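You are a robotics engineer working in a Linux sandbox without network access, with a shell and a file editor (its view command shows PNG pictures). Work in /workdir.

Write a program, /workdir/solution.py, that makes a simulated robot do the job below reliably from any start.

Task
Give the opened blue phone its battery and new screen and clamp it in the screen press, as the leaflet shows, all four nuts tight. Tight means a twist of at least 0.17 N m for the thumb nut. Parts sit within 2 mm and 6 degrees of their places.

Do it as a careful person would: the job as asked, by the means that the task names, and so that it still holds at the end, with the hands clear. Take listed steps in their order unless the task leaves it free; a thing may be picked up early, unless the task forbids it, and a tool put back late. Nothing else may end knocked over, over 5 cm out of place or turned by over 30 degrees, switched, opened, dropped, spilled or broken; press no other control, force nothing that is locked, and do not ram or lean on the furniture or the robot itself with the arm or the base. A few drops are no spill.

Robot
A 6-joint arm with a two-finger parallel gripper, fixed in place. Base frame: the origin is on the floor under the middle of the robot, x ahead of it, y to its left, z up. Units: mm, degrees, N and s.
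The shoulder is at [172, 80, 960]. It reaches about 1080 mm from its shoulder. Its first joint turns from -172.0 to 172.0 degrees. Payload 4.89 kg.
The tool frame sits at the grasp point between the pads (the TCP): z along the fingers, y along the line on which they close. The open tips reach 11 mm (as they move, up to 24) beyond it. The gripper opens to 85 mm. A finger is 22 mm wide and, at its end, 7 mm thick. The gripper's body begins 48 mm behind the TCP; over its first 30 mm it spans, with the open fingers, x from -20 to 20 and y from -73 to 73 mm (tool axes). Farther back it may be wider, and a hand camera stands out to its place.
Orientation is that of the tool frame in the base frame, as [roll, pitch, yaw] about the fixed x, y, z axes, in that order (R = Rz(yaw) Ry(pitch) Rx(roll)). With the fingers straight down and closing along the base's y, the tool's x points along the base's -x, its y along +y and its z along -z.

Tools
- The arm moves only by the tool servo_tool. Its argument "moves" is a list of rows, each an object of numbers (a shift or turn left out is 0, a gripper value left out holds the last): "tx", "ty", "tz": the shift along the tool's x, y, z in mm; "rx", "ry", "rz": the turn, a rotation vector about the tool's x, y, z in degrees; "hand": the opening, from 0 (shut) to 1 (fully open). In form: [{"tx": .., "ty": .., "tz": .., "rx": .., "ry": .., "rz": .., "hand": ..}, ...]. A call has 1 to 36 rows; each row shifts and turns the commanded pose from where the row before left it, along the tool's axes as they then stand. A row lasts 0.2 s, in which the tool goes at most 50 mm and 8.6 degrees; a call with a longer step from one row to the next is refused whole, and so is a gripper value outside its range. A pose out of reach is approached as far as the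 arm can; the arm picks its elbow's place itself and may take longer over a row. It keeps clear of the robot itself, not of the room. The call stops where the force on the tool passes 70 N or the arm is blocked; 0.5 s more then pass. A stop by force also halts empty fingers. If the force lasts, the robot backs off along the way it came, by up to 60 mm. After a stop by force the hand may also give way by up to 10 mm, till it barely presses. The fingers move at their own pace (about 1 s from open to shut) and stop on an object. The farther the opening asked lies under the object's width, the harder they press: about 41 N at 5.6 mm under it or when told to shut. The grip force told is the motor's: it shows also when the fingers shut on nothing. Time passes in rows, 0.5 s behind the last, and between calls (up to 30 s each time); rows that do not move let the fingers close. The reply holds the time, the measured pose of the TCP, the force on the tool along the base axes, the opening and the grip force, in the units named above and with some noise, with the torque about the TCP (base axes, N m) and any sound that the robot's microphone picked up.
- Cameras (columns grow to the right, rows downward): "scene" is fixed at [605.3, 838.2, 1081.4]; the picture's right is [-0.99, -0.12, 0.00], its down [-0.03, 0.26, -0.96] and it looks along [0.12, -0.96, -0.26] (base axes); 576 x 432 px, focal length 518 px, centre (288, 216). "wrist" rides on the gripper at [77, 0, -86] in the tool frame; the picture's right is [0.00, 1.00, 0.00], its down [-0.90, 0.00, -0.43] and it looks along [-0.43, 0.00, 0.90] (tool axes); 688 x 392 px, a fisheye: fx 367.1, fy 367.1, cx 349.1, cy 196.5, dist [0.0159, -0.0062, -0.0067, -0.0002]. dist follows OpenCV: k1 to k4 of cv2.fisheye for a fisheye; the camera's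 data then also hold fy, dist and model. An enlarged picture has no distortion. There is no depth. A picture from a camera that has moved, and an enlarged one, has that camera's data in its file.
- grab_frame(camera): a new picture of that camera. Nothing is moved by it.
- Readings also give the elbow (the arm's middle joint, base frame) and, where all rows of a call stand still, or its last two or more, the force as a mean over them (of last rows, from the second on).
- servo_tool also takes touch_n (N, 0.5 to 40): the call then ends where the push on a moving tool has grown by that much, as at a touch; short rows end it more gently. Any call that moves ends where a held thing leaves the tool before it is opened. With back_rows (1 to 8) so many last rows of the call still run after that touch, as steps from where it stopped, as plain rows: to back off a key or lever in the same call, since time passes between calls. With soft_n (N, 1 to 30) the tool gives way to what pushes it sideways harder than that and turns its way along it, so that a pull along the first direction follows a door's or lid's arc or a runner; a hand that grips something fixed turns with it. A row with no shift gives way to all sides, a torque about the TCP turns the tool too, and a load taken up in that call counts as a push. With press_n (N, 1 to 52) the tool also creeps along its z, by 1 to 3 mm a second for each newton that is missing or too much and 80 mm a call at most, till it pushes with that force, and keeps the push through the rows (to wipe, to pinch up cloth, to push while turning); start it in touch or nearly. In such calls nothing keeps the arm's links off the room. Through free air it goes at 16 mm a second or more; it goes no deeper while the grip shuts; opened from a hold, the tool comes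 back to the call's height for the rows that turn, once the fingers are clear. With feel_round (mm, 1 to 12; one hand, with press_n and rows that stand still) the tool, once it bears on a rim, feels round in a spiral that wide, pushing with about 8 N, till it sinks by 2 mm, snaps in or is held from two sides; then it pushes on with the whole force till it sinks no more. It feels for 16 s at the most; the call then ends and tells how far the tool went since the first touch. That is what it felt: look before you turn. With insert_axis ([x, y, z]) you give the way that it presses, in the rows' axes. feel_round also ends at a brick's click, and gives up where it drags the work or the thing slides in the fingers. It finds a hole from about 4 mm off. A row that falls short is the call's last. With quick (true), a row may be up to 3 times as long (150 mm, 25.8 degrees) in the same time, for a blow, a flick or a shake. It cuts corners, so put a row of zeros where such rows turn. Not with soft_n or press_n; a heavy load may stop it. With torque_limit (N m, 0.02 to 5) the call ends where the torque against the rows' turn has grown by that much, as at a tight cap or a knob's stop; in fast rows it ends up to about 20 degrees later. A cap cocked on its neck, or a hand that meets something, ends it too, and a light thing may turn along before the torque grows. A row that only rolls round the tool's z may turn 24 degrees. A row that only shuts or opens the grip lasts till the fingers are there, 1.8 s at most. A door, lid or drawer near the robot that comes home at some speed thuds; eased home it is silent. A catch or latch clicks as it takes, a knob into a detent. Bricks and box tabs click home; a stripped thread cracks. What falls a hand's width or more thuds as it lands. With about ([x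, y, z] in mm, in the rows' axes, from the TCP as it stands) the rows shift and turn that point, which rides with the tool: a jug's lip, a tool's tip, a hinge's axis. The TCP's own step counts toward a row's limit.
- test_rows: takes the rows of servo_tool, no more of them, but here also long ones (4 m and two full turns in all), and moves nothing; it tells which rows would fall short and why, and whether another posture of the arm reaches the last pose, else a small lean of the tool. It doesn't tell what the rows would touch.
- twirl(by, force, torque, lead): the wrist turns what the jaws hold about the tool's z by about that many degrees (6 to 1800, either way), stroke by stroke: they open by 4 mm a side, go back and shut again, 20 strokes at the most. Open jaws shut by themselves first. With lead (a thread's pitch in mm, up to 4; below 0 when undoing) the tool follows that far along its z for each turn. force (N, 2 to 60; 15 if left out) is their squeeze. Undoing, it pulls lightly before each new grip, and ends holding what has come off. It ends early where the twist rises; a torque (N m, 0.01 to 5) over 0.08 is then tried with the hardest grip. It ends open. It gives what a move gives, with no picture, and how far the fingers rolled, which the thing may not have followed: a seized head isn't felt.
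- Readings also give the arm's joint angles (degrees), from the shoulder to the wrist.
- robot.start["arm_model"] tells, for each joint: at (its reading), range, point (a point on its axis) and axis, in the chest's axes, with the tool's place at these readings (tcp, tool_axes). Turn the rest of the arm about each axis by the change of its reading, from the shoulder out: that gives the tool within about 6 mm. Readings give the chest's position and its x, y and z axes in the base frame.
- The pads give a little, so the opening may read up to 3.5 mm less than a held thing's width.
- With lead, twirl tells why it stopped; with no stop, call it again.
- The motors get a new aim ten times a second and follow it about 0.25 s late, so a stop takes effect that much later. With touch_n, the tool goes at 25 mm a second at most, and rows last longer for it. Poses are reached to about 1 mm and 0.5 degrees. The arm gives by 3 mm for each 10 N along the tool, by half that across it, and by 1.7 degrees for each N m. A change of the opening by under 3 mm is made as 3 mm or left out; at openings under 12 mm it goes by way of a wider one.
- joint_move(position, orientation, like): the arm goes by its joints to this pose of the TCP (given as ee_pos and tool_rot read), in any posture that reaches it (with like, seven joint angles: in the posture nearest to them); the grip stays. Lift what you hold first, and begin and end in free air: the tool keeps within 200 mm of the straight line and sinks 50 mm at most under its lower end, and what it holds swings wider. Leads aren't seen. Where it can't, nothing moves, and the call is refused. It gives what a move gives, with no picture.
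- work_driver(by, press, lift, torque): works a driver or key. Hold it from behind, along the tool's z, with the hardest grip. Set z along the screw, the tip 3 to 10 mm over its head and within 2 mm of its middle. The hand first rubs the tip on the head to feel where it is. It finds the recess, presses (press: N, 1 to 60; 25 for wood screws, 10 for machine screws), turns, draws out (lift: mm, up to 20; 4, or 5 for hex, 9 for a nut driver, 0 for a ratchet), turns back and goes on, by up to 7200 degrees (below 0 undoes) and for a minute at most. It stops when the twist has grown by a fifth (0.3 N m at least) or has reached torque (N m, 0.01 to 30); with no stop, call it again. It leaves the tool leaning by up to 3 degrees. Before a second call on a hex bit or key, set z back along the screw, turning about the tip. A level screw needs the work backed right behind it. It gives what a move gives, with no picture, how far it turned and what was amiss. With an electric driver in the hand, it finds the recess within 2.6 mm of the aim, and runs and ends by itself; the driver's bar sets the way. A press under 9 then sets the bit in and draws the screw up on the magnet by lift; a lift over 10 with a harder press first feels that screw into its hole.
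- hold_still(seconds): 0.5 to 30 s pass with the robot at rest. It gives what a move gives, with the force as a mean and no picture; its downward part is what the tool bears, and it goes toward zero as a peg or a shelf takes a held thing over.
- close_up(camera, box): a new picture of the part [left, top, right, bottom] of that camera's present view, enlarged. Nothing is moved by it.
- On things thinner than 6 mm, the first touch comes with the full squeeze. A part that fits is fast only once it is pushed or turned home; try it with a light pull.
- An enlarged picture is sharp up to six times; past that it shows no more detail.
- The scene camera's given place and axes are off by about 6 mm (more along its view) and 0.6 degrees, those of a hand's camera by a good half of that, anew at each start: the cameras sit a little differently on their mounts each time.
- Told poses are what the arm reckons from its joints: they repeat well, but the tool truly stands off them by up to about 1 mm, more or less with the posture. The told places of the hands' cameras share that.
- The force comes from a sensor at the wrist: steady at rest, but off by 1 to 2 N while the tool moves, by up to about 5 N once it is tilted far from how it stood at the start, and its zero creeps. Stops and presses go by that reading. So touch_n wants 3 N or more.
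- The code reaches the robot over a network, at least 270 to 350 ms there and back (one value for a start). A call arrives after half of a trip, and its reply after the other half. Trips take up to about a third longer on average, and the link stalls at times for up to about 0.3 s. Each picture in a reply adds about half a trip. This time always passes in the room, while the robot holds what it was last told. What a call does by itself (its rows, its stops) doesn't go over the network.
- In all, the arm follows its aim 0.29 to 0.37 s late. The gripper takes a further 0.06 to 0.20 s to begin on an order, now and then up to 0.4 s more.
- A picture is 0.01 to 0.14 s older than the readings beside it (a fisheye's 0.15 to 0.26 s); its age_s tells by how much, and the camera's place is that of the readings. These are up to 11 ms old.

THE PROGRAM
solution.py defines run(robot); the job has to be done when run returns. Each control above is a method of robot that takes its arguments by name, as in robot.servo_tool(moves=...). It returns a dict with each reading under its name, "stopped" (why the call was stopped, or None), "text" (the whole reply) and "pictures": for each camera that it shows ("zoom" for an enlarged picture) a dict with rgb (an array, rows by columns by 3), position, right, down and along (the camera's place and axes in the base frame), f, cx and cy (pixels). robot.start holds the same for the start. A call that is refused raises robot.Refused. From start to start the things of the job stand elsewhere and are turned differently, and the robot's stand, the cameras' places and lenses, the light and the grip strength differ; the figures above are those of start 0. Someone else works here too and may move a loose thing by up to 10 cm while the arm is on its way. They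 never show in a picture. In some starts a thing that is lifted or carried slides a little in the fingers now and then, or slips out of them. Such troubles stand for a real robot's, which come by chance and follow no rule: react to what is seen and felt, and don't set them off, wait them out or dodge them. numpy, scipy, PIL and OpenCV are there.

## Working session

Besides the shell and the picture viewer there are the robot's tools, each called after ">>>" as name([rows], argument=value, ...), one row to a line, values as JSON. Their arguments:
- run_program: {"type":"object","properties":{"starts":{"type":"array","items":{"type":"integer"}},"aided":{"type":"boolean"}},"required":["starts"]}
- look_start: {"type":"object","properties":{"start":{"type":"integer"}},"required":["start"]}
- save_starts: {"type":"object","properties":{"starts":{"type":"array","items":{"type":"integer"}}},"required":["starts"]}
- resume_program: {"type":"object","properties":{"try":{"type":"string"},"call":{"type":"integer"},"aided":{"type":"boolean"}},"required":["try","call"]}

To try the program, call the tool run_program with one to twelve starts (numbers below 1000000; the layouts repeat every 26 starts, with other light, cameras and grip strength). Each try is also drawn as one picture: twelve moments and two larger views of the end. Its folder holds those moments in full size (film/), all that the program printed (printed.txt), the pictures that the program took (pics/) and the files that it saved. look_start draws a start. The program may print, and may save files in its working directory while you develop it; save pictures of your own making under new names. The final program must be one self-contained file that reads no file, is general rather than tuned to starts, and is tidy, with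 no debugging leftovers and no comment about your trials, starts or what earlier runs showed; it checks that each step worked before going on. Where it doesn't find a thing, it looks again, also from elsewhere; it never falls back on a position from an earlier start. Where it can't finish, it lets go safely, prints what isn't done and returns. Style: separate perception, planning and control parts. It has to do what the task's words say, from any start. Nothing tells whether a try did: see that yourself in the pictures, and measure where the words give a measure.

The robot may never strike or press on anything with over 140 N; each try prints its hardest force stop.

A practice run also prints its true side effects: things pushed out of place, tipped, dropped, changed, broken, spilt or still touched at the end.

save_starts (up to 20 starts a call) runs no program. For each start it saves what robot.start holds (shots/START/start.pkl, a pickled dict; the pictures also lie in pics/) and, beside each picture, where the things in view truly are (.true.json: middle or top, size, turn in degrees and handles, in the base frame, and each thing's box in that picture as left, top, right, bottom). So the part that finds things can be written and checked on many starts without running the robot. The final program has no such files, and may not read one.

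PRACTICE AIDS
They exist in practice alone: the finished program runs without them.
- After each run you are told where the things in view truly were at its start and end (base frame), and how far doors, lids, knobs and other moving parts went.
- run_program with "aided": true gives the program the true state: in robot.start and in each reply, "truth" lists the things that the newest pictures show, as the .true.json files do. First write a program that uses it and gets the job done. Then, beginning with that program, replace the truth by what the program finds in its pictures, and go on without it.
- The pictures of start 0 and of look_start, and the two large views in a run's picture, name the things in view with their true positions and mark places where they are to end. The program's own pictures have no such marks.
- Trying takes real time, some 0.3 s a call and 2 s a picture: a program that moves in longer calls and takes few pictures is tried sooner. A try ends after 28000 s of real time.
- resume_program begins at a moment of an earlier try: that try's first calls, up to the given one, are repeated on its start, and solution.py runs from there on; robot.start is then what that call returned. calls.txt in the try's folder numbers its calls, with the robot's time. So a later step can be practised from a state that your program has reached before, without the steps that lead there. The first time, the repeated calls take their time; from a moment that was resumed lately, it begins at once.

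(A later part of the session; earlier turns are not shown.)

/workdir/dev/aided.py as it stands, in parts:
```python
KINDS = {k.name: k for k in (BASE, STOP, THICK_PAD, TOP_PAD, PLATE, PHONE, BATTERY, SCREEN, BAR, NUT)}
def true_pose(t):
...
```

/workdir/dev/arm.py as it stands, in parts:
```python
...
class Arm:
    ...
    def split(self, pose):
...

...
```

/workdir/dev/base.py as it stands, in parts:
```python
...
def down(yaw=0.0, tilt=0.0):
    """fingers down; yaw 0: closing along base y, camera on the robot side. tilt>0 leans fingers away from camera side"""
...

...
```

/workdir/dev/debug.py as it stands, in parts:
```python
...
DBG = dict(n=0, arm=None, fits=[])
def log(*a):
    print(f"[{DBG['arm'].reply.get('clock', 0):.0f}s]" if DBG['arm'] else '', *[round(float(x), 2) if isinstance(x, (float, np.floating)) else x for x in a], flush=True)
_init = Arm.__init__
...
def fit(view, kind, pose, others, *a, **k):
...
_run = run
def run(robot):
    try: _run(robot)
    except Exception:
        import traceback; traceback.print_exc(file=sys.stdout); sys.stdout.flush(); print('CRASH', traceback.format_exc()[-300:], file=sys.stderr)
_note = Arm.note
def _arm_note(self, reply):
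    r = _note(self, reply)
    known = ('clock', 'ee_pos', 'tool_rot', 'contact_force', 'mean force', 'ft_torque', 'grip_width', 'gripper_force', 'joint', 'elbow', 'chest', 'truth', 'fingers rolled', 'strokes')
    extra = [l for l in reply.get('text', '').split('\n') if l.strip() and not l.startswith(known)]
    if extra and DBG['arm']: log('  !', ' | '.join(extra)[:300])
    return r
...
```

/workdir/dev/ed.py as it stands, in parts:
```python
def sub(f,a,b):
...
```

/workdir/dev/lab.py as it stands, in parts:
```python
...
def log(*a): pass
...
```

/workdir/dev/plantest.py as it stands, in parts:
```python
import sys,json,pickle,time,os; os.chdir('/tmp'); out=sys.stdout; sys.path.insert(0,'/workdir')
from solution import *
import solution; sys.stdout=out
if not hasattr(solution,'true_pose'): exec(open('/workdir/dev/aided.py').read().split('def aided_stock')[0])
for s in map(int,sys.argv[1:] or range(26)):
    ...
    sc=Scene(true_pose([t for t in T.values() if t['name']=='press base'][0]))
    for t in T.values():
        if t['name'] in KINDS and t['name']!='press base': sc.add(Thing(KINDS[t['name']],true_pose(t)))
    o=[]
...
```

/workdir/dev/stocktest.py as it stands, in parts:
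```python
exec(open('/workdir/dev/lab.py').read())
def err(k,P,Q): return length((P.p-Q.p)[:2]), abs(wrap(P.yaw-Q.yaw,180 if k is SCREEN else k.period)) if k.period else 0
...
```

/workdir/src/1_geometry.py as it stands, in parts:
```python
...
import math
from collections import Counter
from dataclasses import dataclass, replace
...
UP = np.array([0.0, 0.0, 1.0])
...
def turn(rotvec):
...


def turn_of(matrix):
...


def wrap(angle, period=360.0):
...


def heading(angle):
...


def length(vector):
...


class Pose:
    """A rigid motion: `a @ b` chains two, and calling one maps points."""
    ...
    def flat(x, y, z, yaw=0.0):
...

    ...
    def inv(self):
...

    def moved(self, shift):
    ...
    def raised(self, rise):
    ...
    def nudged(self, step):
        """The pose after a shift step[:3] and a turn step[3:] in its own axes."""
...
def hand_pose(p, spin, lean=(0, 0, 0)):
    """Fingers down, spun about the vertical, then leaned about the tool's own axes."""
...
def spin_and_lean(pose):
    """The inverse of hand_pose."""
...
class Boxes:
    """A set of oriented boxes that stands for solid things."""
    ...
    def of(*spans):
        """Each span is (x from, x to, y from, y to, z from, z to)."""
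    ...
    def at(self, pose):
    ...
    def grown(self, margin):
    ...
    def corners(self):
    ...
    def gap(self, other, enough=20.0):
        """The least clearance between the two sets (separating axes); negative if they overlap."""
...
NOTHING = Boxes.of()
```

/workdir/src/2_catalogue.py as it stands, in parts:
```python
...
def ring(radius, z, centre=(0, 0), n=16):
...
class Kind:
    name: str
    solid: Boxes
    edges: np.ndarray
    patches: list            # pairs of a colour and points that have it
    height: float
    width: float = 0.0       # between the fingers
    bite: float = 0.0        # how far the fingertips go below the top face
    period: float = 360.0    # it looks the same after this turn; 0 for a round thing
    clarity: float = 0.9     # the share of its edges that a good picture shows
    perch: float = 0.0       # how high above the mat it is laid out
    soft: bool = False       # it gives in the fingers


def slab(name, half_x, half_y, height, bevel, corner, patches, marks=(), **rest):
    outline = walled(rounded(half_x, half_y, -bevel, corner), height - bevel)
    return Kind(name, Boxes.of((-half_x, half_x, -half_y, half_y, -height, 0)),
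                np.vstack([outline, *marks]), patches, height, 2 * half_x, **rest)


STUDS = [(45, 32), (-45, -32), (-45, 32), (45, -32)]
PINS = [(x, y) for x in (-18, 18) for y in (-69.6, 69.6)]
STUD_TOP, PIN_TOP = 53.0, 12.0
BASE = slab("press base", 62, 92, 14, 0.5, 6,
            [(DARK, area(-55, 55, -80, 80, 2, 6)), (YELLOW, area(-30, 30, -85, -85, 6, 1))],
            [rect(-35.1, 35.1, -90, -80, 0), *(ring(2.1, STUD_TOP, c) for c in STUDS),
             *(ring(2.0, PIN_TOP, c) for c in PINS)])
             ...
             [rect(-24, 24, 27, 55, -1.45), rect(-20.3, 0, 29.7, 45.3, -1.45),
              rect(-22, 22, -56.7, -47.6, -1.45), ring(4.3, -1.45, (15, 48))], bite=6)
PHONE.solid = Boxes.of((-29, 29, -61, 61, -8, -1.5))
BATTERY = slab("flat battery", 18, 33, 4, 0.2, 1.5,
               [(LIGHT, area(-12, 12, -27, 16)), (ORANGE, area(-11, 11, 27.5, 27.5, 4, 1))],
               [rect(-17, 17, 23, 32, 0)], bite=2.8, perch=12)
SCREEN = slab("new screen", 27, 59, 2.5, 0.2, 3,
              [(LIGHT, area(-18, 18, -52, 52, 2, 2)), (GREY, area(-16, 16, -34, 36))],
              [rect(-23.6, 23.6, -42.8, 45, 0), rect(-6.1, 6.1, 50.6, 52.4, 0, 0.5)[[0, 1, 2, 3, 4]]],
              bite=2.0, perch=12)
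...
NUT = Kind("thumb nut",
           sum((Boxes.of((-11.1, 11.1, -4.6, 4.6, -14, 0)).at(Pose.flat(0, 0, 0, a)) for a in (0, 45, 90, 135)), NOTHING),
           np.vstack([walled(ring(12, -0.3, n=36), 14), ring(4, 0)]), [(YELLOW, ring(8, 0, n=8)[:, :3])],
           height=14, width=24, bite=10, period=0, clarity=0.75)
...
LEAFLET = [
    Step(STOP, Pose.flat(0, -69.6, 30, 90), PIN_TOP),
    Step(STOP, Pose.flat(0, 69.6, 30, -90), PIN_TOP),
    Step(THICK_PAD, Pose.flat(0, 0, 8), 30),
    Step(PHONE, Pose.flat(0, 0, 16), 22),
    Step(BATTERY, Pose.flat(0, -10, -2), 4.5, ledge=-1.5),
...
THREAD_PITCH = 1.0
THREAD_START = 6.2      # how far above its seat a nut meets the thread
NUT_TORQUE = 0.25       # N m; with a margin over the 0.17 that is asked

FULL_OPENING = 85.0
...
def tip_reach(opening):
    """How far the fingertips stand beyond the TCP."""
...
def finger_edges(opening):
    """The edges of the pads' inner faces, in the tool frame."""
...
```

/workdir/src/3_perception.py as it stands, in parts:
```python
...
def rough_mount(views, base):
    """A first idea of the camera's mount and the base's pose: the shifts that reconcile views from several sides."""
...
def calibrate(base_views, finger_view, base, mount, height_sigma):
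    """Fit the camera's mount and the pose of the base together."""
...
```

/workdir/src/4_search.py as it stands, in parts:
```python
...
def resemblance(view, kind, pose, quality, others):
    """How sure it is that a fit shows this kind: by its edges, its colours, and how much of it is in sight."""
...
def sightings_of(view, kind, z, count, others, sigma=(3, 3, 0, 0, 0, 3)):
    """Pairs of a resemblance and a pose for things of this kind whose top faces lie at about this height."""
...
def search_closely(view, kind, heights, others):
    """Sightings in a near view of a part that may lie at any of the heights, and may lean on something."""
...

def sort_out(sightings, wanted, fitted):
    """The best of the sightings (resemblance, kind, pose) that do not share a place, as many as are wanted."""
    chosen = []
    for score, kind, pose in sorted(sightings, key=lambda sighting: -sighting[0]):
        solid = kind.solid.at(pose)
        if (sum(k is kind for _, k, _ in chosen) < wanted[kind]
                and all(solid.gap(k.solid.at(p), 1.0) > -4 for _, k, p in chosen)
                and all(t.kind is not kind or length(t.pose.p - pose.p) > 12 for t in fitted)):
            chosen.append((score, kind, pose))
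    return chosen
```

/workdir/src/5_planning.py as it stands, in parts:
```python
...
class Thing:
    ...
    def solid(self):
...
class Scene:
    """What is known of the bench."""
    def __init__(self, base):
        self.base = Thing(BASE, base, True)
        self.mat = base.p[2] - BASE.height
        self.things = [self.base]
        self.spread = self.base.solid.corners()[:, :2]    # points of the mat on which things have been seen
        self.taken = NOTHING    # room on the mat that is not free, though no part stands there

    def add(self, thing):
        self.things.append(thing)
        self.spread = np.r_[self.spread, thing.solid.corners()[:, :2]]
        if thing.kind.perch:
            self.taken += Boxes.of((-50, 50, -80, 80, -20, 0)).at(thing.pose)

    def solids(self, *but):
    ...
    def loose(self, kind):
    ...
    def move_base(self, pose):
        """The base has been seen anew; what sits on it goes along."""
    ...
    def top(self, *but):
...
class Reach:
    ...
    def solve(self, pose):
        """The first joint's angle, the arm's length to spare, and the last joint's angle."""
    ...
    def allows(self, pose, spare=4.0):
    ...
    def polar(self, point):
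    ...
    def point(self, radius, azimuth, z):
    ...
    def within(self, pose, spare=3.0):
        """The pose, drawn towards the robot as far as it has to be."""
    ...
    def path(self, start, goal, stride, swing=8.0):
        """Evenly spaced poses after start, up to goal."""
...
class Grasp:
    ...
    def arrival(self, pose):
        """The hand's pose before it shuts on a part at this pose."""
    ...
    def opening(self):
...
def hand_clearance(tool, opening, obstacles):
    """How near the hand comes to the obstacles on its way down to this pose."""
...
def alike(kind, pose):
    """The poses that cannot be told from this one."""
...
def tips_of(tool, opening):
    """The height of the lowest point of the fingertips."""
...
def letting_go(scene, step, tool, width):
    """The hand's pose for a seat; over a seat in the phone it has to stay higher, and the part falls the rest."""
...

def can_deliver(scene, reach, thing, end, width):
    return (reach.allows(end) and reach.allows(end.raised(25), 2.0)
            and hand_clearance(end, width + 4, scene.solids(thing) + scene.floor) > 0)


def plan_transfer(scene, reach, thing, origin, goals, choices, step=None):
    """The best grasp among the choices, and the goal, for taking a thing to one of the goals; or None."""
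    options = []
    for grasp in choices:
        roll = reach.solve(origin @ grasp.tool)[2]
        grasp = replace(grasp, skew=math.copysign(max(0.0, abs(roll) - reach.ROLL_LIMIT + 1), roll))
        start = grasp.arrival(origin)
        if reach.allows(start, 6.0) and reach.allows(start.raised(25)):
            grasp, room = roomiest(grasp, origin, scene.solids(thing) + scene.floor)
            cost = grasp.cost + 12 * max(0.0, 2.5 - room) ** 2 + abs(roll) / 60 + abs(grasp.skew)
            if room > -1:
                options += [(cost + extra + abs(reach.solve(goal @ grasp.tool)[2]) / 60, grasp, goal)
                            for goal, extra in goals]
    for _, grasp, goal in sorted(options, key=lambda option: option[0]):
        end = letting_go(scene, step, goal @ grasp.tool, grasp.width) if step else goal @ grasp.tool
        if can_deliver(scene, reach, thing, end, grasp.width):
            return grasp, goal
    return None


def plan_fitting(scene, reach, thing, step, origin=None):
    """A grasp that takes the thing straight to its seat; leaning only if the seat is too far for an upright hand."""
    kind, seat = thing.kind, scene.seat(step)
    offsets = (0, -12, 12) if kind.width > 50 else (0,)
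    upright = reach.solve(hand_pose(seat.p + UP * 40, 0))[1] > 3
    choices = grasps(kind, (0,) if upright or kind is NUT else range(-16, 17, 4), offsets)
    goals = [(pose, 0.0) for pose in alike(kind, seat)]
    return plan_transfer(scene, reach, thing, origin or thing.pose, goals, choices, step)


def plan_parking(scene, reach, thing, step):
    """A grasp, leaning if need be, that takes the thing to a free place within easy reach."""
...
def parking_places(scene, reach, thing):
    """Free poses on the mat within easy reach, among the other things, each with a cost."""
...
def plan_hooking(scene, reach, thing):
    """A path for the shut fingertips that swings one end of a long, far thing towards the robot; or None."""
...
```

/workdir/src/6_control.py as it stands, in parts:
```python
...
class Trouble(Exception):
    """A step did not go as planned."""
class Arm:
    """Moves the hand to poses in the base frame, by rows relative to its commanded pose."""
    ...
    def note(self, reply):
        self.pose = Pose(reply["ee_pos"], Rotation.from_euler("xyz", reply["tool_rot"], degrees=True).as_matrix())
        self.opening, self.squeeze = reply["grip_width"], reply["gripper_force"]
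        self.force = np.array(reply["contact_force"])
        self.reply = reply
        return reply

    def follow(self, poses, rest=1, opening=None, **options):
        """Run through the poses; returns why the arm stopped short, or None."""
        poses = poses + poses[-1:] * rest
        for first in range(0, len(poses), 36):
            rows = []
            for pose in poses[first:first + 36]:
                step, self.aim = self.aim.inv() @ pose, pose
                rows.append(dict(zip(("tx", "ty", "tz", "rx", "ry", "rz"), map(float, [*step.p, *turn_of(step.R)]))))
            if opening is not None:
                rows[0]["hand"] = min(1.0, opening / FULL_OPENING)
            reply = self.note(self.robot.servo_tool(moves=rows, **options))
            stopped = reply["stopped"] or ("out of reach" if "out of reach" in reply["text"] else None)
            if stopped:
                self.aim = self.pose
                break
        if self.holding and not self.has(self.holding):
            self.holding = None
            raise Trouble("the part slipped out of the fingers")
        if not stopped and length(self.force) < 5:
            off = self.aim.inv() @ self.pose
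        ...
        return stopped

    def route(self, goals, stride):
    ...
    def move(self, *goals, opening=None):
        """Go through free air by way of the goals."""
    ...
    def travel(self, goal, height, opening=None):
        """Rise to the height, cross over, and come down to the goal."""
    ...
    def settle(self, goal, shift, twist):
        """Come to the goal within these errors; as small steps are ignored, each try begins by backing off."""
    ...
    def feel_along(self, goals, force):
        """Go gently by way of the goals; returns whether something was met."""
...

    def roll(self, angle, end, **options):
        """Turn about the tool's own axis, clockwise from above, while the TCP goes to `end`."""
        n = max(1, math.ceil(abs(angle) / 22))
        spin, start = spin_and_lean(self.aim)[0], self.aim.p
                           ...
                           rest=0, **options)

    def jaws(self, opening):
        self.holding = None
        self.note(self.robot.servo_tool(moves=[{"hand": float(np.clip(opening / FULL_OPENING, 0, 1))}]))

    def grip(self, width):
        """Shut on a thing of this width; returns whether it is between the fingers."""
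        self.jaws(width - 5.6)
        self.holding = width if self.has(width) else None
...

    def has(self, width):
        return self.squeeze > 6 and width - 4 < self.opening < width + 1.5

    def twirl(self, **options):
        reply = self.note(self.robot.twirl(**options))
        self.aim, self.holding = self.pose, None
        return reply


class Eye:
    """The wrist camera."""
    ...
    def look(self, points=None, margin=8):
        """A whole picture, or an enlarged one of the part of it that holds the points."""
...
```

```bash
cd /workdir; cat > /tmp/e3.py <<'E'
import sys; sys.path.insert(0,'/workdir/dev')
from ed import sub
S='/workdir/src/4_search.py'
s=open(S).read(); s=s[:s.index('def sort_out(')]+'''def share_a_place(kind, pose, other_kind, other_pose):
    """Whether two parts at these poses would be in each other's way."""
    pairs = (kind, pose), (other_kind, other_pose)
    columns = [k.solid.grown([0, 0, 50]).at(Pose.flat(*p.p, p.yaw)) for k, p in pairs]
    heights_overlap = min(p.p[2] for _, p in pairs) - max(p.p[2] - k.height - k.perch for k, p in pairs) > 2.4
    return heights_overlap and columns[0].gap(columns[1], 1.0) < -4


def sort_out(sightings, wanted, fitted):
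    """The best of the sightings (resemblance, kind, pose) that can all be true, as many as are wanted."""
    chosen = []
    for score, kind, pose in sorted(sightings, key=lambda sighting: -sighting[0]):
        if (sum(k is kind for _, k, _ in chosen) < wanted[kind]
                and not any(share_a_place(kind, pose, k, p) for _, k, p in chosen)
                and not any(thing.kind is kind and length(thing.pose.p - pose.p) < 12 for thing in fitted)):
            chosen.append((score, kind, pose))
    return chosen
'''
open(S,'w').write(s)
C='2_catalogue.py'
sub(C,'ring(4.3, -1.45, (15, 48))], bite=6)','ring(4.3, -1.45, (15, 48))], bite=6, clarity=0.82)')
sub(C,'bite=2.8, perch=12)','bite=2.8, perch=12, clarity=0.85)')
sub(C,'''    soft: bool = False       # it gives in the fingers
''','''    soft: bool = False       # it gives in the fingers

    @property
    def thin(self):
        return self.height < 5

    def squeezed(self, opening):
        """Its shape between fingers at this opening."""
        scale = np.r_[min(1.0, (opening - 0.4) / self.width), np.ones(7)]
        return replace(self, edges=self.edges * scale) if self.soft else self
''')
sub(C,'''NUT_TORQUE = 0.25       # N m; with a margin over the 0.17 that is asked''','''FREE_RUN = 5.75         # how far it runs down before the nuts begin to clamp
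NUT_TORQUE = 0.21       # N m; with a margin over the 0.17 that is asked''')
L='5_planning.py'
sub(L,'''    def add(self, thing):
        self.things.append(thing)
        self.spread = np.r_[self.spread, thing.solid.corners()[:, :2]]
        if thing.kind.perch:
            self.taken += Boxes.of((-50, 50, -80, 80, -20, 0)).at(thing.pose)
''','''    def restock(self, loose):
        """Replace what was known of the loose things."""
        if len(self.things) == 1:
            self.spread = np.vstack([thing.solid.corners()[:, :2] for thing in self.things + loose])
        self.things = self.fitted + loose
        for thing in loose:
            if thing.kind.perch:
                self.taken += Boxes.of((-50, 50, -80, 80, -20, 0)).at(thing.pose)

    @property
    def fitted(self):
        return [thing for thing in self.things if thing.fitted]

    def wanted(self):
        """How many parts of each kind have yet to go in."""
        return Counter(step.kind for step in LEAFLET) - Counter(thing.kind for thing in self.fitted)

    def on_press(self, thing):
        return bool((np.abs(self.base.pose.inv()(thing.pose.p)[:2]) < [62, 92]).all())
''')
sub(L,'''        self.spread = self.base.solid.corners()[:, :2]    # points of the mat on which things have been seen''','''        self.spread = None      # the points of the mat on which things were laid out''')
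sub(L,'''def can_deliver(scene, reach, thing, end, width):
    return (reach.allows(end) and reach.allows(end.raised(25), 2.0)
            and hand_clearance(end, width + 4, scene.solids(thing) + scene.floor) > 0)
''','''def can_deliver(scene, reach, thing, end, width, margin=0.0):
    """Whether the hand can come down to this pose and open there; a negative margin forgives small errors."""
    obstacles = scene.solids(thing).grown([margin, margin, min(margin, 0.0)]) + scene.floor
    return (reach.allows(end, 3.5 + margin) and reach.allows(end.raised(25), 1.5 + margin)
            and hand_clearance(end, width + 4, obstacles) > 0)
''')
sub(L,'''                options += [(cost + extra + abs(reach.solve(goal @ grasp.tool)[2]) / 60, grasp, goal)
                            for goal, extra in goals]
    for _, grasp, goal in sorted''','''                options += [(cost + extra + risk + abs(reach.solve(goal @ grasp.tool)[2]) / 60, grasp, goal, margin)
                            for goal, extra in goals for margin, risk in ((2.0, 0), (0.5, 10))]
    for _, grasp, goal, margin in sorted''')
sub(L,'if can_deliver(scene, reach, thing, end, grasp.width):','if can_deliver(scene, reach, thing, end, grasp.width, margin):')
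sub(L,'offsets = (0, -12, 12) if kind.width > 50 else (0,)','offsets = (0, -12, 12) if kind.width > 50 else (0, -5, 5, -15, 15) if kind is BATTERY else (0,)')
K='6_control.py'
sub(K,'''        self.force = np.array(reply["contact_force"])
        self.reply = reply
        return reply
''','''        self.force, self.twist = np.array(reply["contact_force"]), reply["ft_torque"][2]
        return reply

    def send(self, rows, **options):
        try:
            return self.note(self.robot.servo_tool(moves=rows, **options))
        except self.robot.Refused as refusal:
            self.aim = self.pose
            raise Trouble(f"a move was refused: {refusal}") from refusal
''')
sub(K,'reply = self.note(self.robot.servo_tool(moves=rows, **options))\n            stopped','reply = self.send(rows, **options)\n            stopped')
sub(K,'''    def roll(self, angle, end, **options):''','''    def roll(self, angle, end, pace=22.0, **options):''')
sub(K,'math.ceil(abs(angle) / 22)','math.ceil(abs(angle) / pace)')
sub(K,'''self.note(self.robot.servo_tool(moves=[{"hand": float(np.clip(opening / FULL_OPENING, 0, 1))}]))''','''self.send([{"hand": float(np.clip(opening / FULL_OPENING, 0, 1))}])''')
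sub(K,'''    def grip(self, width):
        """Shut on a thing of this width; returns whether it is between the fingers."""
        self.jaws(width - 5.6)''','''    def grip(self, width, under=FULL_OPENING):
        """Shut on a thing of this width, asking for so much less; returns whether it is between the fingers."""
        self.jaws(width - under)''')
sub(K,'width - 4 < self.opening','width - 5 < self.opening')
sub(K,'''
    def twirl(self, **options):
        reply = self.note(self.robot.twirl(**options))
        self.aim, self.holding = self.pose, None
        return reply
''','')
E
python /tmp/e3.py
cat > src/7_job.py <<'E'

# ======================================================================================
# The job
# ======================================================================================

SEEN = 0.45         # the share of a part's edges that must be found for it to count as seen
POSSIBLE, SURE = 0.4, 0.7       # resemblances
ATTEMPTS = 8
LOOKOUT = 1080.0    # the height from which the bench is first looked for
BENCH_HEIGHTS = range(690, 830, 22)


class Lookout:
    """Finds the press and the parts, and keeps the scene up to date."""

    def __init__(self, arm):
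        self.arm, self.reach, self.eye = arm, arm.reach, Eye(arm)
        self.scene = None
        self.doubts = []        # sightings that a closer look did not bear out

    def look_down(self, radius, azimuth, z, points=None):
        self.arm.travel(hand_pose(self.reach.point(radius, azimuth, z), azimuth), z, FULL_OPENING)
        return self.eye.look(points)

    def find_base(self):
        """The press base, and the view in which it was found."""
        for radius, azimuth in itertools.product((620, 740, 500), (0, -35, 35, -70, 70)):
            view = self.look_down(radius, azimuth, LOOKOUT)
            sightings = [s for z in BENCH_HEIGHTS for s in sightings_of(view, BASE, z, 1, NOTHING, (5, 5, 15, 0, 0, 3))]
            score, pose = max(sightings, key=lambda sighting: sighting[0], default=(0, None))
            log("base", score, pose)
            if score > 0.55:
                return pose, view
        raise Trouble("the press was not found")

    def get_bearings(self):
        """Find the base, look at it from several sides and touch it, to learn where the camera sits on the hand."""
        base, far_view = self.find_base()
        _, azimuth = self.reach.polar(base.p)
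        views = []
        for spin, lean, back in ((0, -20, 70), (-110, 0, 20), (110, 0, 20), (0, 0, 0)):
            spot = base.p + UP * 150 - heading(azimuth) * back
            self.arm.travel(hand_pose(spot, azimuth + spin, (0, lean, 0)), spot[2], FULL_OPENING)
            views.append(self.eye.look(BASE.solid.grown(12).at(base).corners()))
        self.arm.jaws(45)
        fingers = self.eye.look(self.arm.pose(finger_edges(self.arm.opening)[:, :3]), 25)
        base, mount, quality = calibrate(views + [far_view], fingers, *rough_mount(views, base), 5.0)
        log("calibrated", base, quality, mount.p)
        if quality < 0.65:
            raise Trouble("the views of the press do not agree")
        rise = self.feel_surface(base.p, azimuth) - base.p[2]
        log("touched", rise)
        if abs(rise) < 6:
            base, mount, quality = calibrate(views + [far_view], fingers, base.raised(rise), mount.moved(-UP * rise), 0)
            log("calibrated", base, quality, mount.p)
        self.eye.mount, self.scene = mount, Scene(base)

    def feel_surface(self, point, spin):
        """The height at which the shut fingertips meet a surface that is expected at the point."""
        end = self.reach.within(hand_pose(point + UP * tip_reach(0), spin), 8.0)
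        self.arm.jaws(0)
        self.arm.move(end.raised(14))
        self.arm.feel_along([end.raised(-8)], 4)
        log("touch", self.arm.pose.p - end.p, self.arm.force)
        height = tips_of(self.arm.pose, 0)
        self.arm.move(end.raised(110))
        return height

    def see(self, thing, view, sigma, spans=None, kind=None):
        pose, quality = fit(view, kind or thing.kind, thing.pose, self.scene.solids(thing), sigma, spans)
        log("see", thing.kind.name, pose, quality, (thing.pose.inv() @ pose))
        return pose, quality

    def see_base(self, view):
        for span, needed in ((3, 0.55), (14, SEEN)):
            pose, quality = self.see(self.scene.base, view, (2, 2, 0.2, 0, 0, 1), (span, span, 0, 0, 0, span / 2))
            if quality >= needed:
                return self.scene.move_base(pose)
        raise Trouble("the base is not where it was")

    def see_held(self, view, thing, grasp):
        """Measure how the part sits in the fingers; it may have slid or swung between the pads."""
        kind, expected = thing.kind.squeezed(view.opening), view.tool @ grasp.tool.inv()
        closing = np.abs(grasp.tool.R[:, 1]) > 0.7
        thing.pose = expected
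        sigma = np.r_[np.where(closing, 0.3, [2, 2, 0.3]), np.where(closing, 1, 0.3)]
        pose, quality = self.see(thing, view, sigma, kind=kind)
        for swing in (0, -18, 18):
            if quality < (0.6 if swing else 0.8) * kind.clarity:
                thing.pose = expected.nudged(np.r_[0, 0, 0, closing * swing])
                slid = self.see(thing, view, np.r_[np.where(closing, 0.3, 3), np.where(closing, 5, 0.3)],
                                np.r_[np.where(closing, 0, [12, 12, 6]), np.where(closing, 10, 0)], kind)
                if slid[1] > quality + (0.15 if swing else 0.08):
                    pose, quality = slid
        thing.pose, grasp.tool = pose, pose.inv() @ view.tool
        if quality < 0.3:
            raise Trouble(f"it is unclear how the {kind.name} sits in the fingers")

    def hover_over(self, point, points=None):
        radius, azimuth = self.reach.polar(point)
        z = max(self.scene.top() + 35, point[2] + 105 + 0.8 * max(0.0, radius - 900))
        return self.look_down(radius + 10, azimuth, z, points)

    def search_about(self, point, kind):
        """Sightings from close by of a part that may have fallen near the point."""
        scene = self.scene
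        view = self.hover_over(np.r_[point[:2], max(point[2], scene.mat + 50)])
        heights = scene.mat + kind.height + np.arange(0, 70, 9)
        fitted = sum((thing.solid for thing in scene.fitted), NOTHING)
        found = [(score, kind, pose) for score, pose in search_closely(view, kind, heights, fitted)]
        log("searched", [(round(float(s), 2), p) for s, _, p in found])
        return found

    def inspect(self, thing):
        """Look at a loose part from close by; search its surroundings if it is not as expected."""
        kind = thing.kind
        view = self.hover_over(thing.pose.p, thing.solid.grown(14).corners())
        others = sum((other.solid for other in self.scene.fitted), NOTHING)
        pose, quality = self.see(thing, view, (3, 3, 0.3, 0, 0, 3), (10, 10, 0, 0, 0, 8))
        if kind is SCREEN:
            turned = fit(view, kind, pose @ Pose.flat(0, 0, 0, 180), others)
            pose, quality = max((pose, quality), turned, key=lambda option: option[1])
        free, free_quality = fit(view, kind, pose, others, (3, 3, 5, 6, 6, 3))
        log("free", pose.inv() @ free, free_quality, resemblance(view, kind, pose, quality, others))
        if quality >= 0.8 * kind.clarity and abs(free.p[2] - pose.p[2]) < 2.7 and free_quality < quality + 0.12:
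            thing.pose = pose
            return
        found = [(resemblance(view, kind, pose, quality, others), kind, pose)] + self.search_about(pose.p, kind)
        siblings = [other for other in self.scene.things if other is not thing]
        found = sort_out(found, {kind: 1}, siblings)
        if not found or found[0][0] < SURE:
            self.doubts.append((kind, thing.pose.p))
            raise Trouble(f"the {kind.name} is not where it was")
        thing.pose = found[0][2]

    def survey(self, places, wanted):
        """Sightings of the wanted parts from above the places (radius, and azimuth from the base's)."""
        scene = self.scene
        _, azimuth = self.reach.polar(scene.base.pose.p)
        views = [self.look_down(radius, azimuth + swing, scene.mat + 320) for radius, swing in places]
        score, base = max((s for view in views for s in sightings_of(view, BASE, scene.base.pose.p[2], 1, NOTHING)),
                          key=lambda sighting: sighting[0], default=(0, None))
        if score > 0.6 and length(base.p - scene.base.pose.p) > 6:
            scene.move_base(base)
        fitted = sum((thing.solid for thing in scene.fitted), NOTHING)
        return [(score, kind, pose) for view in views for kind, count in wanted.items()
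                for score, pose in sightings_of(view, kind, scene.mat + kind.perch + kind.height, count + 2, fitted)]

    def take_stock(self, kind, last_seen=None):
        """Find the loose parts anew, and keep looking from elsewhere while one of this kind is missing."""
        scene = self.scene
        wanted = scene.wanted()
        far = float(np.clip(self.reach.polar(scene.base.pose.p)[0] - 80, 660, 740))
        searches = [lambda: self.survey([(far, 18), (far, -2), (far, -22), (590, -15), (590, 15)], wanted),
                    lambda: [] if last_seen is None else self.search_about(last_seen, kind),
                    lambda: self.search_about(scene.base.pose.p, kind),
                    lambda: self.survey([(far, 36), (far + 50, 8), (far + 50, -12), (far, -40), (480, -25), (480, 20)],
                                        wanted)]
        sightings = []
        for search in searches:
            for score, k, pose in search():
                score -= 0.2 * sum(k is doubted and length(pose.p - p) < 15 for doubted, p in self.doubts)
                if score > POSSIBLE:
                    sightings.append((score, k, pose))
            found = sort_out(sightings, wanted, scene.fitted)
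            log("stock", [(k.name, round(float(s), 2), p.p.round()) for s, k, p in found])
            if sum(k is kind and score > SURE for score, k, _ in found) == wanted[kind]:
                break
        scene.restock([Thing(k, pose) for _, k, pose in found])

    def is_seated(self, thing, step):
        """Look whether the part sits in its place; if so, it counts as fitted from now on."""
        scene = self.scene
        view = self.eye.look(scene.base.solid.corners())
        self.see_base(view)
        seat = thing.pose = min(alike(thing.kind, scene.seat(step)), key=lambda p: abs(wrap(p.yaw - thing.pose.yaw)))
        pose, quality = self.see(thing, view, (1, 1, 1.5, 1, 1, 1))
        off = seat.inv() @ pose
        log("placed", thing.kind.name, off, quality)
        thing.fitted = (quality >= SEEN and length(off.p[:2]) < 1.8 and abs(off.p[2]) < 1.6
                        and abs(off.yaw) < 3 and off.tilt < 2)
        thing.pose = self.see(thing, view, (1, 1, 0, 0, 0, 1))[0] if thing.fitted else pose
        return thing.fitted


class Job:
    """Takes the parts to the press, one by one, and tightens the nuts."""

    def __init__(self, robot):
        self.arm = Arm(robot)
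        self.reach = self.arm.reach
        self.lookout = Lookout(self.arm)
        self.eye = self.lookout.eye
        self.held = None        # the thing in the fingers, and its grasp
        self.last_seen = None   # where the part in work was last

    @property
    def scene(self):
        return self.lookout.scene

    # ---- handling ------------------------------------------------------------------

    def held_solid(self, margin=0.0):
        thing, grasp = self.held
        return thing.kind.solid.grown(margin).at(self.arm.pose @ grasp.tool.inv())

    def clear_height(self):
        """The height of the TCP at which the hand, and what it holds, pass over everything."""
        if not self.held:
            return self.scene.top() + 35
        hanging = self.arm.pose.p[2] - self.held_solid().corners()[:, 2].min()
        return self.scene.top(self.held[0]) + 10 + max(hanging, 25.0)

    def go_over(self, pose, opening=None, rise=0.0):
        """Travel to above the pose, high enough to clear everything."""
        height = self.clear_height()
        self.arm.travel(pose.raised(max(rise, height - pose.p[2])), height, opening)

    def back_off(self, rise):
        self.arm.travel(self.arm.aim.raised(max(rise, self.clear_height() - self.arm.aim.p[2])), 0)

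    def pick(self, thing, grasp):
        kind, arm = thing.kind, self.arm

        def at_part():
            return grasp.arrival(thing.pose)

        self.go_over(at_part(), grasp.opening, grasp.bite + 12)
        if arm.follow(arm.route([at_part().raised(grasp.bite + 10)], 5.0), touch_n=8):
            raise Trouble(f"the hand met something over the {kind.name}")
        view = self.eye.look(thing.solid.grown(4).corners())
        pose, quality = self.lookout.see(thing, view, (2, 2, 0.3, 0, 0, 1.5), (2.5, 2.5, 0, 0, 0, 1.5))
        if quality < SEEN:
            raise Trouble(f"the {kind.name} is no longer under the hand")
        thing.pose = pose
        # A thin part that has left its perch is only taken well if the fingertips feel what it lies on.
        sounding = kind.thin and abs(pose.p[2] - self.scene.mat - kind.perch - kind.height) > 3
        if arm.feel_along([at_part().raised(grasp.bite + 2.5), at_part().raised(-5 * sounding)], 6):
            rise = arm.pose.p[2] - at_part().p[2]
            log("met", rise)
            if rise > min(3.0, grasp.bite - 1):
                raise Trouble(f"the fingers met something beside the {kind.name}")
            thing.pose = pose.raised(rise + min(1.2, kind.height - grasp.bite))
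        arm.settle(at_part(), (1, 1, 0.3 if grasp.bite < 4 else 0.7), 1)
        off = at_part().inv() @ arm.pose
        if not arm.grip(grasp.width, 5.6 if kind.thin else 8 if kind.soft else FULL_OPENING):
            raise Trouble(f"the {kind.name} is not between the fingers")
        log("gripped", self.arm.opening, self.arm.squeeze, self.arm.force)
        grasp.tool = grasp.tool @ Pose(off.p * [1, 0, 1], turn(turn_of(off.R) * [0, 1, 0]))
        self.held = thing, grasp

    def let_go(self, slack):
        self.arm.jaws(self.held[1].width + slack)
        self.held = None

    def setting_down(self, goal):
        """The hand's pose that puts the held part at the goal; upright if it has swung too far in the fingers."""
        thing, grasp = self.held
        end = goal @ grasp.tool
        if can_deliver(self.scene, self.reach, thing, end, grasp.width, -1.0):
            return end
        return self.reach.within(hand_pose(end.p, spin_and_lean(end)[0]))

    def park(self, goal):
        """Set the held part down on the mat."""
        thing, grasp = self.held
        self.go_over(self.setting_down(goal))
        with suppress(Trouble):
            self.lookout.see_held(self.eye.look(self.held_solid(8).corners()), thing, grasp)
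        end = self.setting_down(goal)
        self.arm.move(end.raised(32))
        self.arm.feel_along([end.raised(-8)], 8)
        if self.arm.pose.p[2] > end.p[2] + 5:
            self.scene.taken += thing.kind.solid.at(goal)
            raise Trouble(f"something lies where the {thing.kind.name} was to be set down")
        thing.pose = goal
        self.let_go(8)

    def put_away(self):
        """Set the held part down at the nearest free place."""
        thing, grasp = self.held
        thing.pose = self.arm.pose @ grasp.tool.inv()
        for goal, _ in parking_places(self.scene, self.reach, thing):
            if can_deliver(self.scene, self.reach, thing, self.setting_down(goal), grasp.width):
                return self.park(goal)
        raise Trouble(f"there is no room to set the {thing.kind.name} down")

    def hook(self, thing, path, outcome):
        """Swing a far part nearer with the shut fingertips."""
        self.go_over(path[0], 0)
        self.arm.move(path[0].raised(thing.kind.height + 25))
        if self.arm.feel_along(path[:1], 6):
            raise Trouble(f"the fingers met something behind the {thing.kind.name}")
        self.arm.feel_along(path[1:], 12)
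        thing.pose = outcome

    def line_up(self, step, target):
        """Bring the held part to just over what guides it into its seat, correcting by sight on the way down."""
        thing, grasp = self.held
        arm = self.arm
        rises = [step.lead_in + 5, step.lead_in + 2] if step.ledge is None else [step.lead_in + 3, 3.5, 0]
        self.go_over(target())
        for rise in rises:
            view = self.eye.look(np.r_[self.scene.base.solid.corners(), self.held_solid(8).corners()])
            self.lookout.see_held(view, thing, grasp)
            self.lookout.see_base(view)
            if not can_deliver(self.scene, self.reach, thing, target(), grasp.width, -1.0):
                raise Trouble(f"the {thing.kind.name} has slid too far in the fingers")
            here = target().raised(max(arm.aim.p[2] - target().p[2], rise + 2))
            if arm.follow(arm.route([here, target().raised(rise)], 5.0), touch_n=8):
                raise Trouble(f"the {thing.kind.name} met something over its seat")
        arm.settle(target().raised(rises[-1]), *(((0.4, 0.4, 1), 0.3) if rises[-1] else ((0.25, 0.25, 0.3), 0.2)))

    def push_home(self, end):
        """Lower the held part until it bears, easing it past a catch; returns whether it got there."""
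        for _ in range(3):
            self.arm.feel_along([end.raised(-2)], 7)
            above = self.arm.pose.p[2] - end.p[2]
            if above < 1.3 or above > 8:
                break
            log("caught", end.inv() @ self.arm.pose, self.arm.force)
            pressed = end.raised(above - 2.5)
            self.arm.follow([pressed.moved(1.3 * heading(a)) for a in range(0, 540, 60)] + [pressed], touch_n=18)
            above = self.arm.pose.p[2] - end.p[2]
        log("down", end.inv() @ self.arm.pose, self.arm.force)
        return above < 1.3

    def place(self, step, goal):
        """Carry the held part to its seat and let it go there."""
        thing, grasp = self.held
        turned = self.scene.seat(step).inv() @ goal

        def target():
            return letting_go(self.scene, step, self.scene.seat(step) @ turned @ grasp.tool, grasp.width)

        for _ in range(3):
            self.line_up(step, target)
            if step.ledge is not None or self.push_home(target().raised(THREAD_START if thing.kind is NUT else 0)):
                break
        else:
            raise Trouble(f"the {thing.kind.name} does not go home")
        thing.pose = self.scene.seat(step) @ turned
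        if thing.kind is NUT:
            self.spin_down(thing, FREE_RUN)
        else:
            self.let_go(3.2 if thing.kind is BATTERY else 5)

    # ---- the nuts ------------------------------------------------------------------

    def reach_for_nut(self, nut, roll):
        """Bring the open fingers down round a nut on its stud, the last joint at this angle."""
        swing = self.reach.solve(hand_pose(nut.pose.p, 0))[0]
        at_nut = hand_pose(nut.pose.p + UP * (tip_reach(NUT.width) - NUT.bite), swing - roll)
        self.arm.travel(at_nut.raised(NUT.bite + 6), at_nut.p[2] + NUT.bite + 6, NUT.width + 9)
        if self.arm.follow(self.arm.route([at_nut], 5.0), touch_n=10):
            raise Trouble("the fingers met something beside a nut")

    def spin_down(self, nut, travel):
        """Run the nut in the fingers down its thread in long strokes; stops early if it binds."""
        arm, self.held = self.arm, None
        spot = np.r_[nut.pose.p[:2], arm.pose.p[2]]
        left = 360.0 * travel / THREAD_PITCH
        while True:
            stroke = np.clip(165 - self.reach.solve(arm.aim)[2], 0, left)
            spot = spot - UP * THREAD_PITCH * stroke / 360
            bound = arm.roll(stroke, spot, torque_limit=0.12)
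            log("stroke", stroke, bound, arm.force, arm.twist, arm.pose.p - spot)
            arm.jaws(NUT.width + 7)
            left -= stroke
            if bound or left < 5:
                return
            arm.aim = Pose(arm.pose.p, arm.aim.R)
            arm.roll(-min(330, 30 * math.ceil(left / 30), 165 + self.reach.solve(arm.aim)[2]), spot)
            if not arm.grip(NUT.width, 5.6):
                raise Trouble("the nut is no longer on its stud")

    def turn_nut(self, nut, angle):
        """Turn a nut on by the angle at most; returns whether it took the full torque."""
        arm = self.arm
        self.reach_for_nut(nut, -60)
        unloaded = arm.twist
        if not arm.grip(NUT.width):
            raise Trouble("the nut is no longer on its stud")
        before, spin = arm.twist - unloaded, spin_and_lean(arm.pose)[0]
        limit = float(np.clip(NUT_TORQUE - before, 0.03, 0.35))
        tight = arm.roll(angle, arm.aim.p, pace=5, torque_limit=limit) is not None
        log("turned", wrap(spin - spin_and_lean(arm.pose)[0]), tight, before, arm.twist - unloaded, arm.force, arm.squeeze)
        arm.jaws(NUT.width + 9)
        return tight

    def tighten(self):
        """Go round the nuts crosswise in small steps, so that the bars stay level, until all hold twice running."""
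        nuts = [thing for thing in self.scene.fitted if thing.kind is NUT]
        held_before = False
        for lap in range(14):
            self.lookout.see_base(self.lookout.hover_over(self.scene.base.pose.p, self.scene.base.solid.corners()))
            all_hold = all([self.turn_nut(nut, 35 if lap < 7 else 70) for nut in nuts])
            if all_hold and held_before:
                return True
            held_before = all_hold
        return False

    # ---- the steps -----------------------------------------------------------------

    def finish_in_place(self, thing, step):
        """Deal with a part that lies at its seat already; returns whether it is in."""
        off = self.scene.seat(step).inv() @ thing.pose
        if length(off.p[:2]) > 3:
            return False
        if thing.kind is NUT and off.p[2] > 1.2:
            thing.pose = self.scene.seat(step).raised(off.p[2])
            self.reach_for_nut(thing, -160)
            if self.arm.grip(NUT.width):
                self.push_home(self.arm.aim.raised(min(0.0, THREAD_START - off.p[2])))
                self.spin_down(thing, min(off.p[2] - 0.6, FREE_RUN))
            self.step_back()
        found = thing.pose
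        if not self.lookout.is_seated(thing, step):
            thing.pose = found
            if thing.kind is NUT:
                raise Trouble("the nut does not run down its stud")
        return thing.fitted

    def step_back(self):
        self.back_off(45)
        self.arm.jaws(FULL_OPENING)

    def try_step(self, step):
        """One move towards getting a part in; returns whether it is in."""
        scene, reach = self.scene, self.reach
        if not scene.loose(step.kind):
            raise Trouble(f"no {step.kind.name} was found")
        thing = min(scene.loose(step.kind), key=lambda t: (not scene.on_press(t), reach.polar(t.pose.p)[0]))
        self.last_seen = thing.pose.p
        self.lookout.inspect(thing)
        if self.finish_in_place(thing, step):
            return True
        if way := plan_fitting(scene, reach, thing, step):
            log("plan fit", step.kind.name, spin_and_lean(way[0].tool), way[0].tool.p, way[0].slack, way[0].aside)
            self.pick(thing, way[0])
            self.place(step, way[1])
            self.step_back()
            return self.lookout.is_seated(thing, step)
        if way := plan_parking(scene, reach, thing, step):
            log("plan park", step.kind.name, spin_and_lean(way[0].tool), way[0].tool.p, way[0].slack, way[0].aside, way[1])
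            self.pick(thing, way[0])
            self.park(way[1])
        elif not scene.on_press(thing) and (way := plan_hooking(scene, reach, thing)):
            log("plan hook", way[0][0], spin_and_lean(way[0][0]), way[1])
            self.hook(thing, *way)
            self.back_off(0)
            self.lookout.take_stock(step.kind, thing.pose.p)
        else:
            raise Trouble(f"there is no way to take the {step.kind.name}")
        return False

    def free_hand(self):
        """After a mishap: raise the hand and set down what it still holds."""
        if self.held:
            self.last_seen = self.arm.pose.p * [1, 1, 0]
        if not (self.held and self.arm.holding):
            self.held = None
            self.arm.jaws(self.arm.opening + 5)
        self.back_off(0)
        if self.held:
            self.put_away()

    def persist(self, action, kind):
        """Repeat an action until it reports success, recovering from mishaps in between."""
        mishap = None
        for _ in range(ATTEMPTS):
            try:
                if mishap:
                    self.free_hand()
                    self.lookout.take_stock(kind, self.last_seen)
                    mishap = None
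                if action():
                    return
            except Trouble as trouble:
                log("TROUBLE", trouble)
                mishap = trouble
        raise mishap or Trouble("no attempt worked")

    def get_ready(self):
        for attempts_left in (2, 1, 0):
            try:
                self.lookout.get_bearings()
                return self.lookout.take_stock(LEAFLET[0].kind)
            except Trouble as trouble:
                log("TROUBLE", trouble)
                if not attempts_left:
                    raise

    def withdraw(self):
        """End with empty fingers, clear of the work."""
        for _ in range(3):
            with suppress(Trouble):
                if self.scene:
                    self.free_hand()
                self.arm.travel(self.arm.aim.raised(100), 0)
                return

    def run(self):
        to_do = [f"putting in the {step.kind.name}" for step in LEAFLET] + ["tightening the nuts"]
        try:
            self.get_ready()
            for step in LEAFLET:
                self.persist(lambda: self.try_step(step), step.kind)
                del to_do[0]
            self.persist(lambda: self.tighten() or not print("The nuts are as tight as the fingers can turn them."), NUT)
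            print("The phone is clamped in the press.")
        except Trouble as trouble:
            print(f"Stopped because {trouble}. Not done: {', '.join(to_do)}.")
        finally:
            self.withdraw()


def run(robot):
    Job(robot).run()
E
sed -i 's/^from collections import Counter$/from collections import Counter\nfrom contextlib import suppress/' src/1_geometry.py
python - <<'E'
import sys; sys.path.insert(0,'/workdir/dev')
from ed import sub
sub('/workdir/dev/debug.py',"DBG['arm'].reply.get('clock', 0)","DBG.get('clock', 0)")
sub('/workdir/dev/debug.py',"    r = _note(self, reply)\n","    r = _note(self, reply); DBG['clock'] = reply.get('clock', 0)\n")
sub('/workdir/dev/debug.py',"    try: _run(robot)\n","    pickle.dump({k: v for k, v in robot.start.items()}, open('start.pkl', 'wb')); t0 = time.time()\n    try: _run(robot); DBG['arm'] and log('END real', time.time() - t0, 'cpu', time.process_time(), 'at', time.strftime('%H:%M:%S'))\n")
sub('/workdir/dev/plantest.py',"    for t in T.values():\n        if t['name'] in KINDS and t['name']!='press base': sc.add(Thing(KINDS[t['name']],true_pose(t)))","    sc.restock([Thing(KINDS[t['name']],true_pose(t)) for t in T.values() if t['name'] in KINDS and t['name']!='press base'])")
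sub('/workdir/dev/plantest.py',"from solution import *\nimport solution; sys.stdout=out\nif not hasattr(solution,'true_pose'): exec(open('/workdir/dev/aided.py').read().split('def aided_stock')[0])","exec(open('/workdir/dev/lab.py').read())")
E
./build.sh debug; (python dev/plantest.py > /tmp/plan.txt 2>&1 &) ; python dev/stocktest.py 13 15 17 22 9; sleep 45; cat /tmp/plan.txt
```

```text
1637 solution.py
018_start13 base 0.70 [-0.74 -5.48 -2.21] rough [ 0.45 -0.38 -1.01] cal <0.45 -0.47 0.11 r 0.0 0.0 yaw -0.26> 0.82 4s
     14 pad 0.69 e0 | FALSE-pad 0.63 [ 498. -653.] | FALSE-pad 0.54 [ 502. -452.] | FALSE-pad 0.52 [952. 554.] | FALSE-stop 0.51 [817. 533.] | FALSE-battery 0.47 [ 814. -775.] | FALSE-battery 0.46 [1070. -394.] | FALSE-bar 0.45 [897. 574.] | FALSE-pad 0.43 [951. 219.] | FALSE-plate 0.41 [ 468. -780.]
018_start15 base 0.77 [ 7.2   0.34 -6.07] rough [ 0.65 -0.61 -0.25] cal <0.61 -0.65 0.32 r 0.0 0.0 yaw 0.45> 0.83 5s
     14 phone 0.78 e1 | FALSE-battery 0.56 [722. 102.] | FALSE-pad 0.53 [ 550. -686.] | FALSE-pad 0.52 [ 551. -453.] | FALSE-nut 0.48 [905. 508.] | FALSE-pad 0.47 [1000.  552.] | FALSE-plate 0.47 [1115.  -83.] | FALSE-battery 0.46 [1130. -391.] | FALSE-plate 0.45 [1092.  262.] | FALSE-stop 0.41 [ 903. -356.]
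018_start17 base 0.80 [-1.57 -0.88 -6.09] rough [-0.29 -0.    0.27] cal <-0.14 0.08 0.29 r 0.0 0.0 yaw 0.68> 0.81 5s
     14 FALSE-battery 0.61 [678. 415.] | FALSE-pad 0.59 [ 500. -547.] | FALSE-plate 0.58 [ 742. -706.] | FALSE-plate 0.56 [ 741. -589.] | FALSE-pad 0.54 [620. 481.] | FALSE-pad 0.52 [ 499. -411.] | FALSE-battery 0.46 [ 816. -475.] | FALSE-nut 0.43 [923.  84.] | FALSE-screen 0.43 [1032. -451.] | FALSE-screen 0.40 [1013.  143.]
018_start22 base 0.91 [ 0.2   4.38 -2.98] rough [ 0.05 -0.07  0.88] cal <-0.02 -0.06 0.88 r 0.0 0.0 yaw 0.32> 0.85 4s
     14 phone 0.74 e2 | FALSE-pad 0.65 [ 553. -420.] | FALSE-pad 0.59 [ 548. -618.] | FALSE-battery 0.54 [769. 214.] | FALSE-stop 0.47 [ 963. -371.] | FALSE-bar 0.46 [927. 647.] | FALSE-pad 0.44 [997. 320.]
018_start9 base 0.74 [ 3.7 -1.4 -0.3] rough [ 0.75 -0.39  1.67] cal <0.74 -0.41 0.36 r 0.0 0.0 yaw 0.40> 0.85 4s
     14 FALSE-pad 0.65 [ 552. -577.] | FALSE-pad 0.60 [ 552. -393.] | FALSE-plate 0.56 [ 760. -823.] | FALSE-pad 0.56 [678. 338.] | FALSE-plate 0.52 [1132.  -51.] | FALSE-battery 0.46 [ 866. -625.] | FALSE-battery 0.46 [1103. -116.] | FALSE-nut 0.42 [1182.   46.] | FALSE-bar 0.42 [924. 655.] | FALSE-pad 0.41 [1001.  369.]
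0 0s pad(room 2.3 w58 l0 b6)
1 0s pad(room 2.1 w58 l0 b6)
2 1s stop P32w70 | bar P0w16
3 0s 
4 0s 
5 1s bar P-12w16
6 3s bar H-16 P-8w16 | bar H48 P24w16 | nut P-4w24
7 0s 
8 1s bar H20 P-8w16
9 3s stop P-12w16 | plat P0w58 | nut P-4w24
10 2s stop P-8w70 | nut P-4w24
11 5s stop P36w70 | pad P-4w58 | plat P0w58 | nut P-4w24 | nut P20w24
12 5s phon P-4w58 | plat P-8w58 | nut P-12w24 | nut P16w24
13 4s plat P-12w58 | nut P-4w24 | nut P-12w24
14 4s bar H40 P-24w16 | nut P-4w24 | nut P-12w24
15 4s stop P-8w70 | pad(room -0.8 w58 l0 b6) | plat P-8w58 | nut P-12w24 | nut P20w24
16 2s bar P20w16 | nut P-4w24
17 0s pad(room 0.9 w58 l0 b6)
18 4s stop(room 4.0 w70 l0 b16) | stop P36w16 | plat P-8w58 | nut P-12w24 | nut P16w24
19 1s stop P20w16
20 2s nut P-8w24
21 3s stop P20w16 | nut P-12w24 | nut P-12w24
22 3s stop P-4w16 | stop P24w70 | pad P0w58 | plat P-8w58 | bar P-4w16
23 2s stop P-8w16 | nut P24w24
24 2s stop P-8w16 | pad P0w58 | bar P-4w16
25 1s bar P16w16
```

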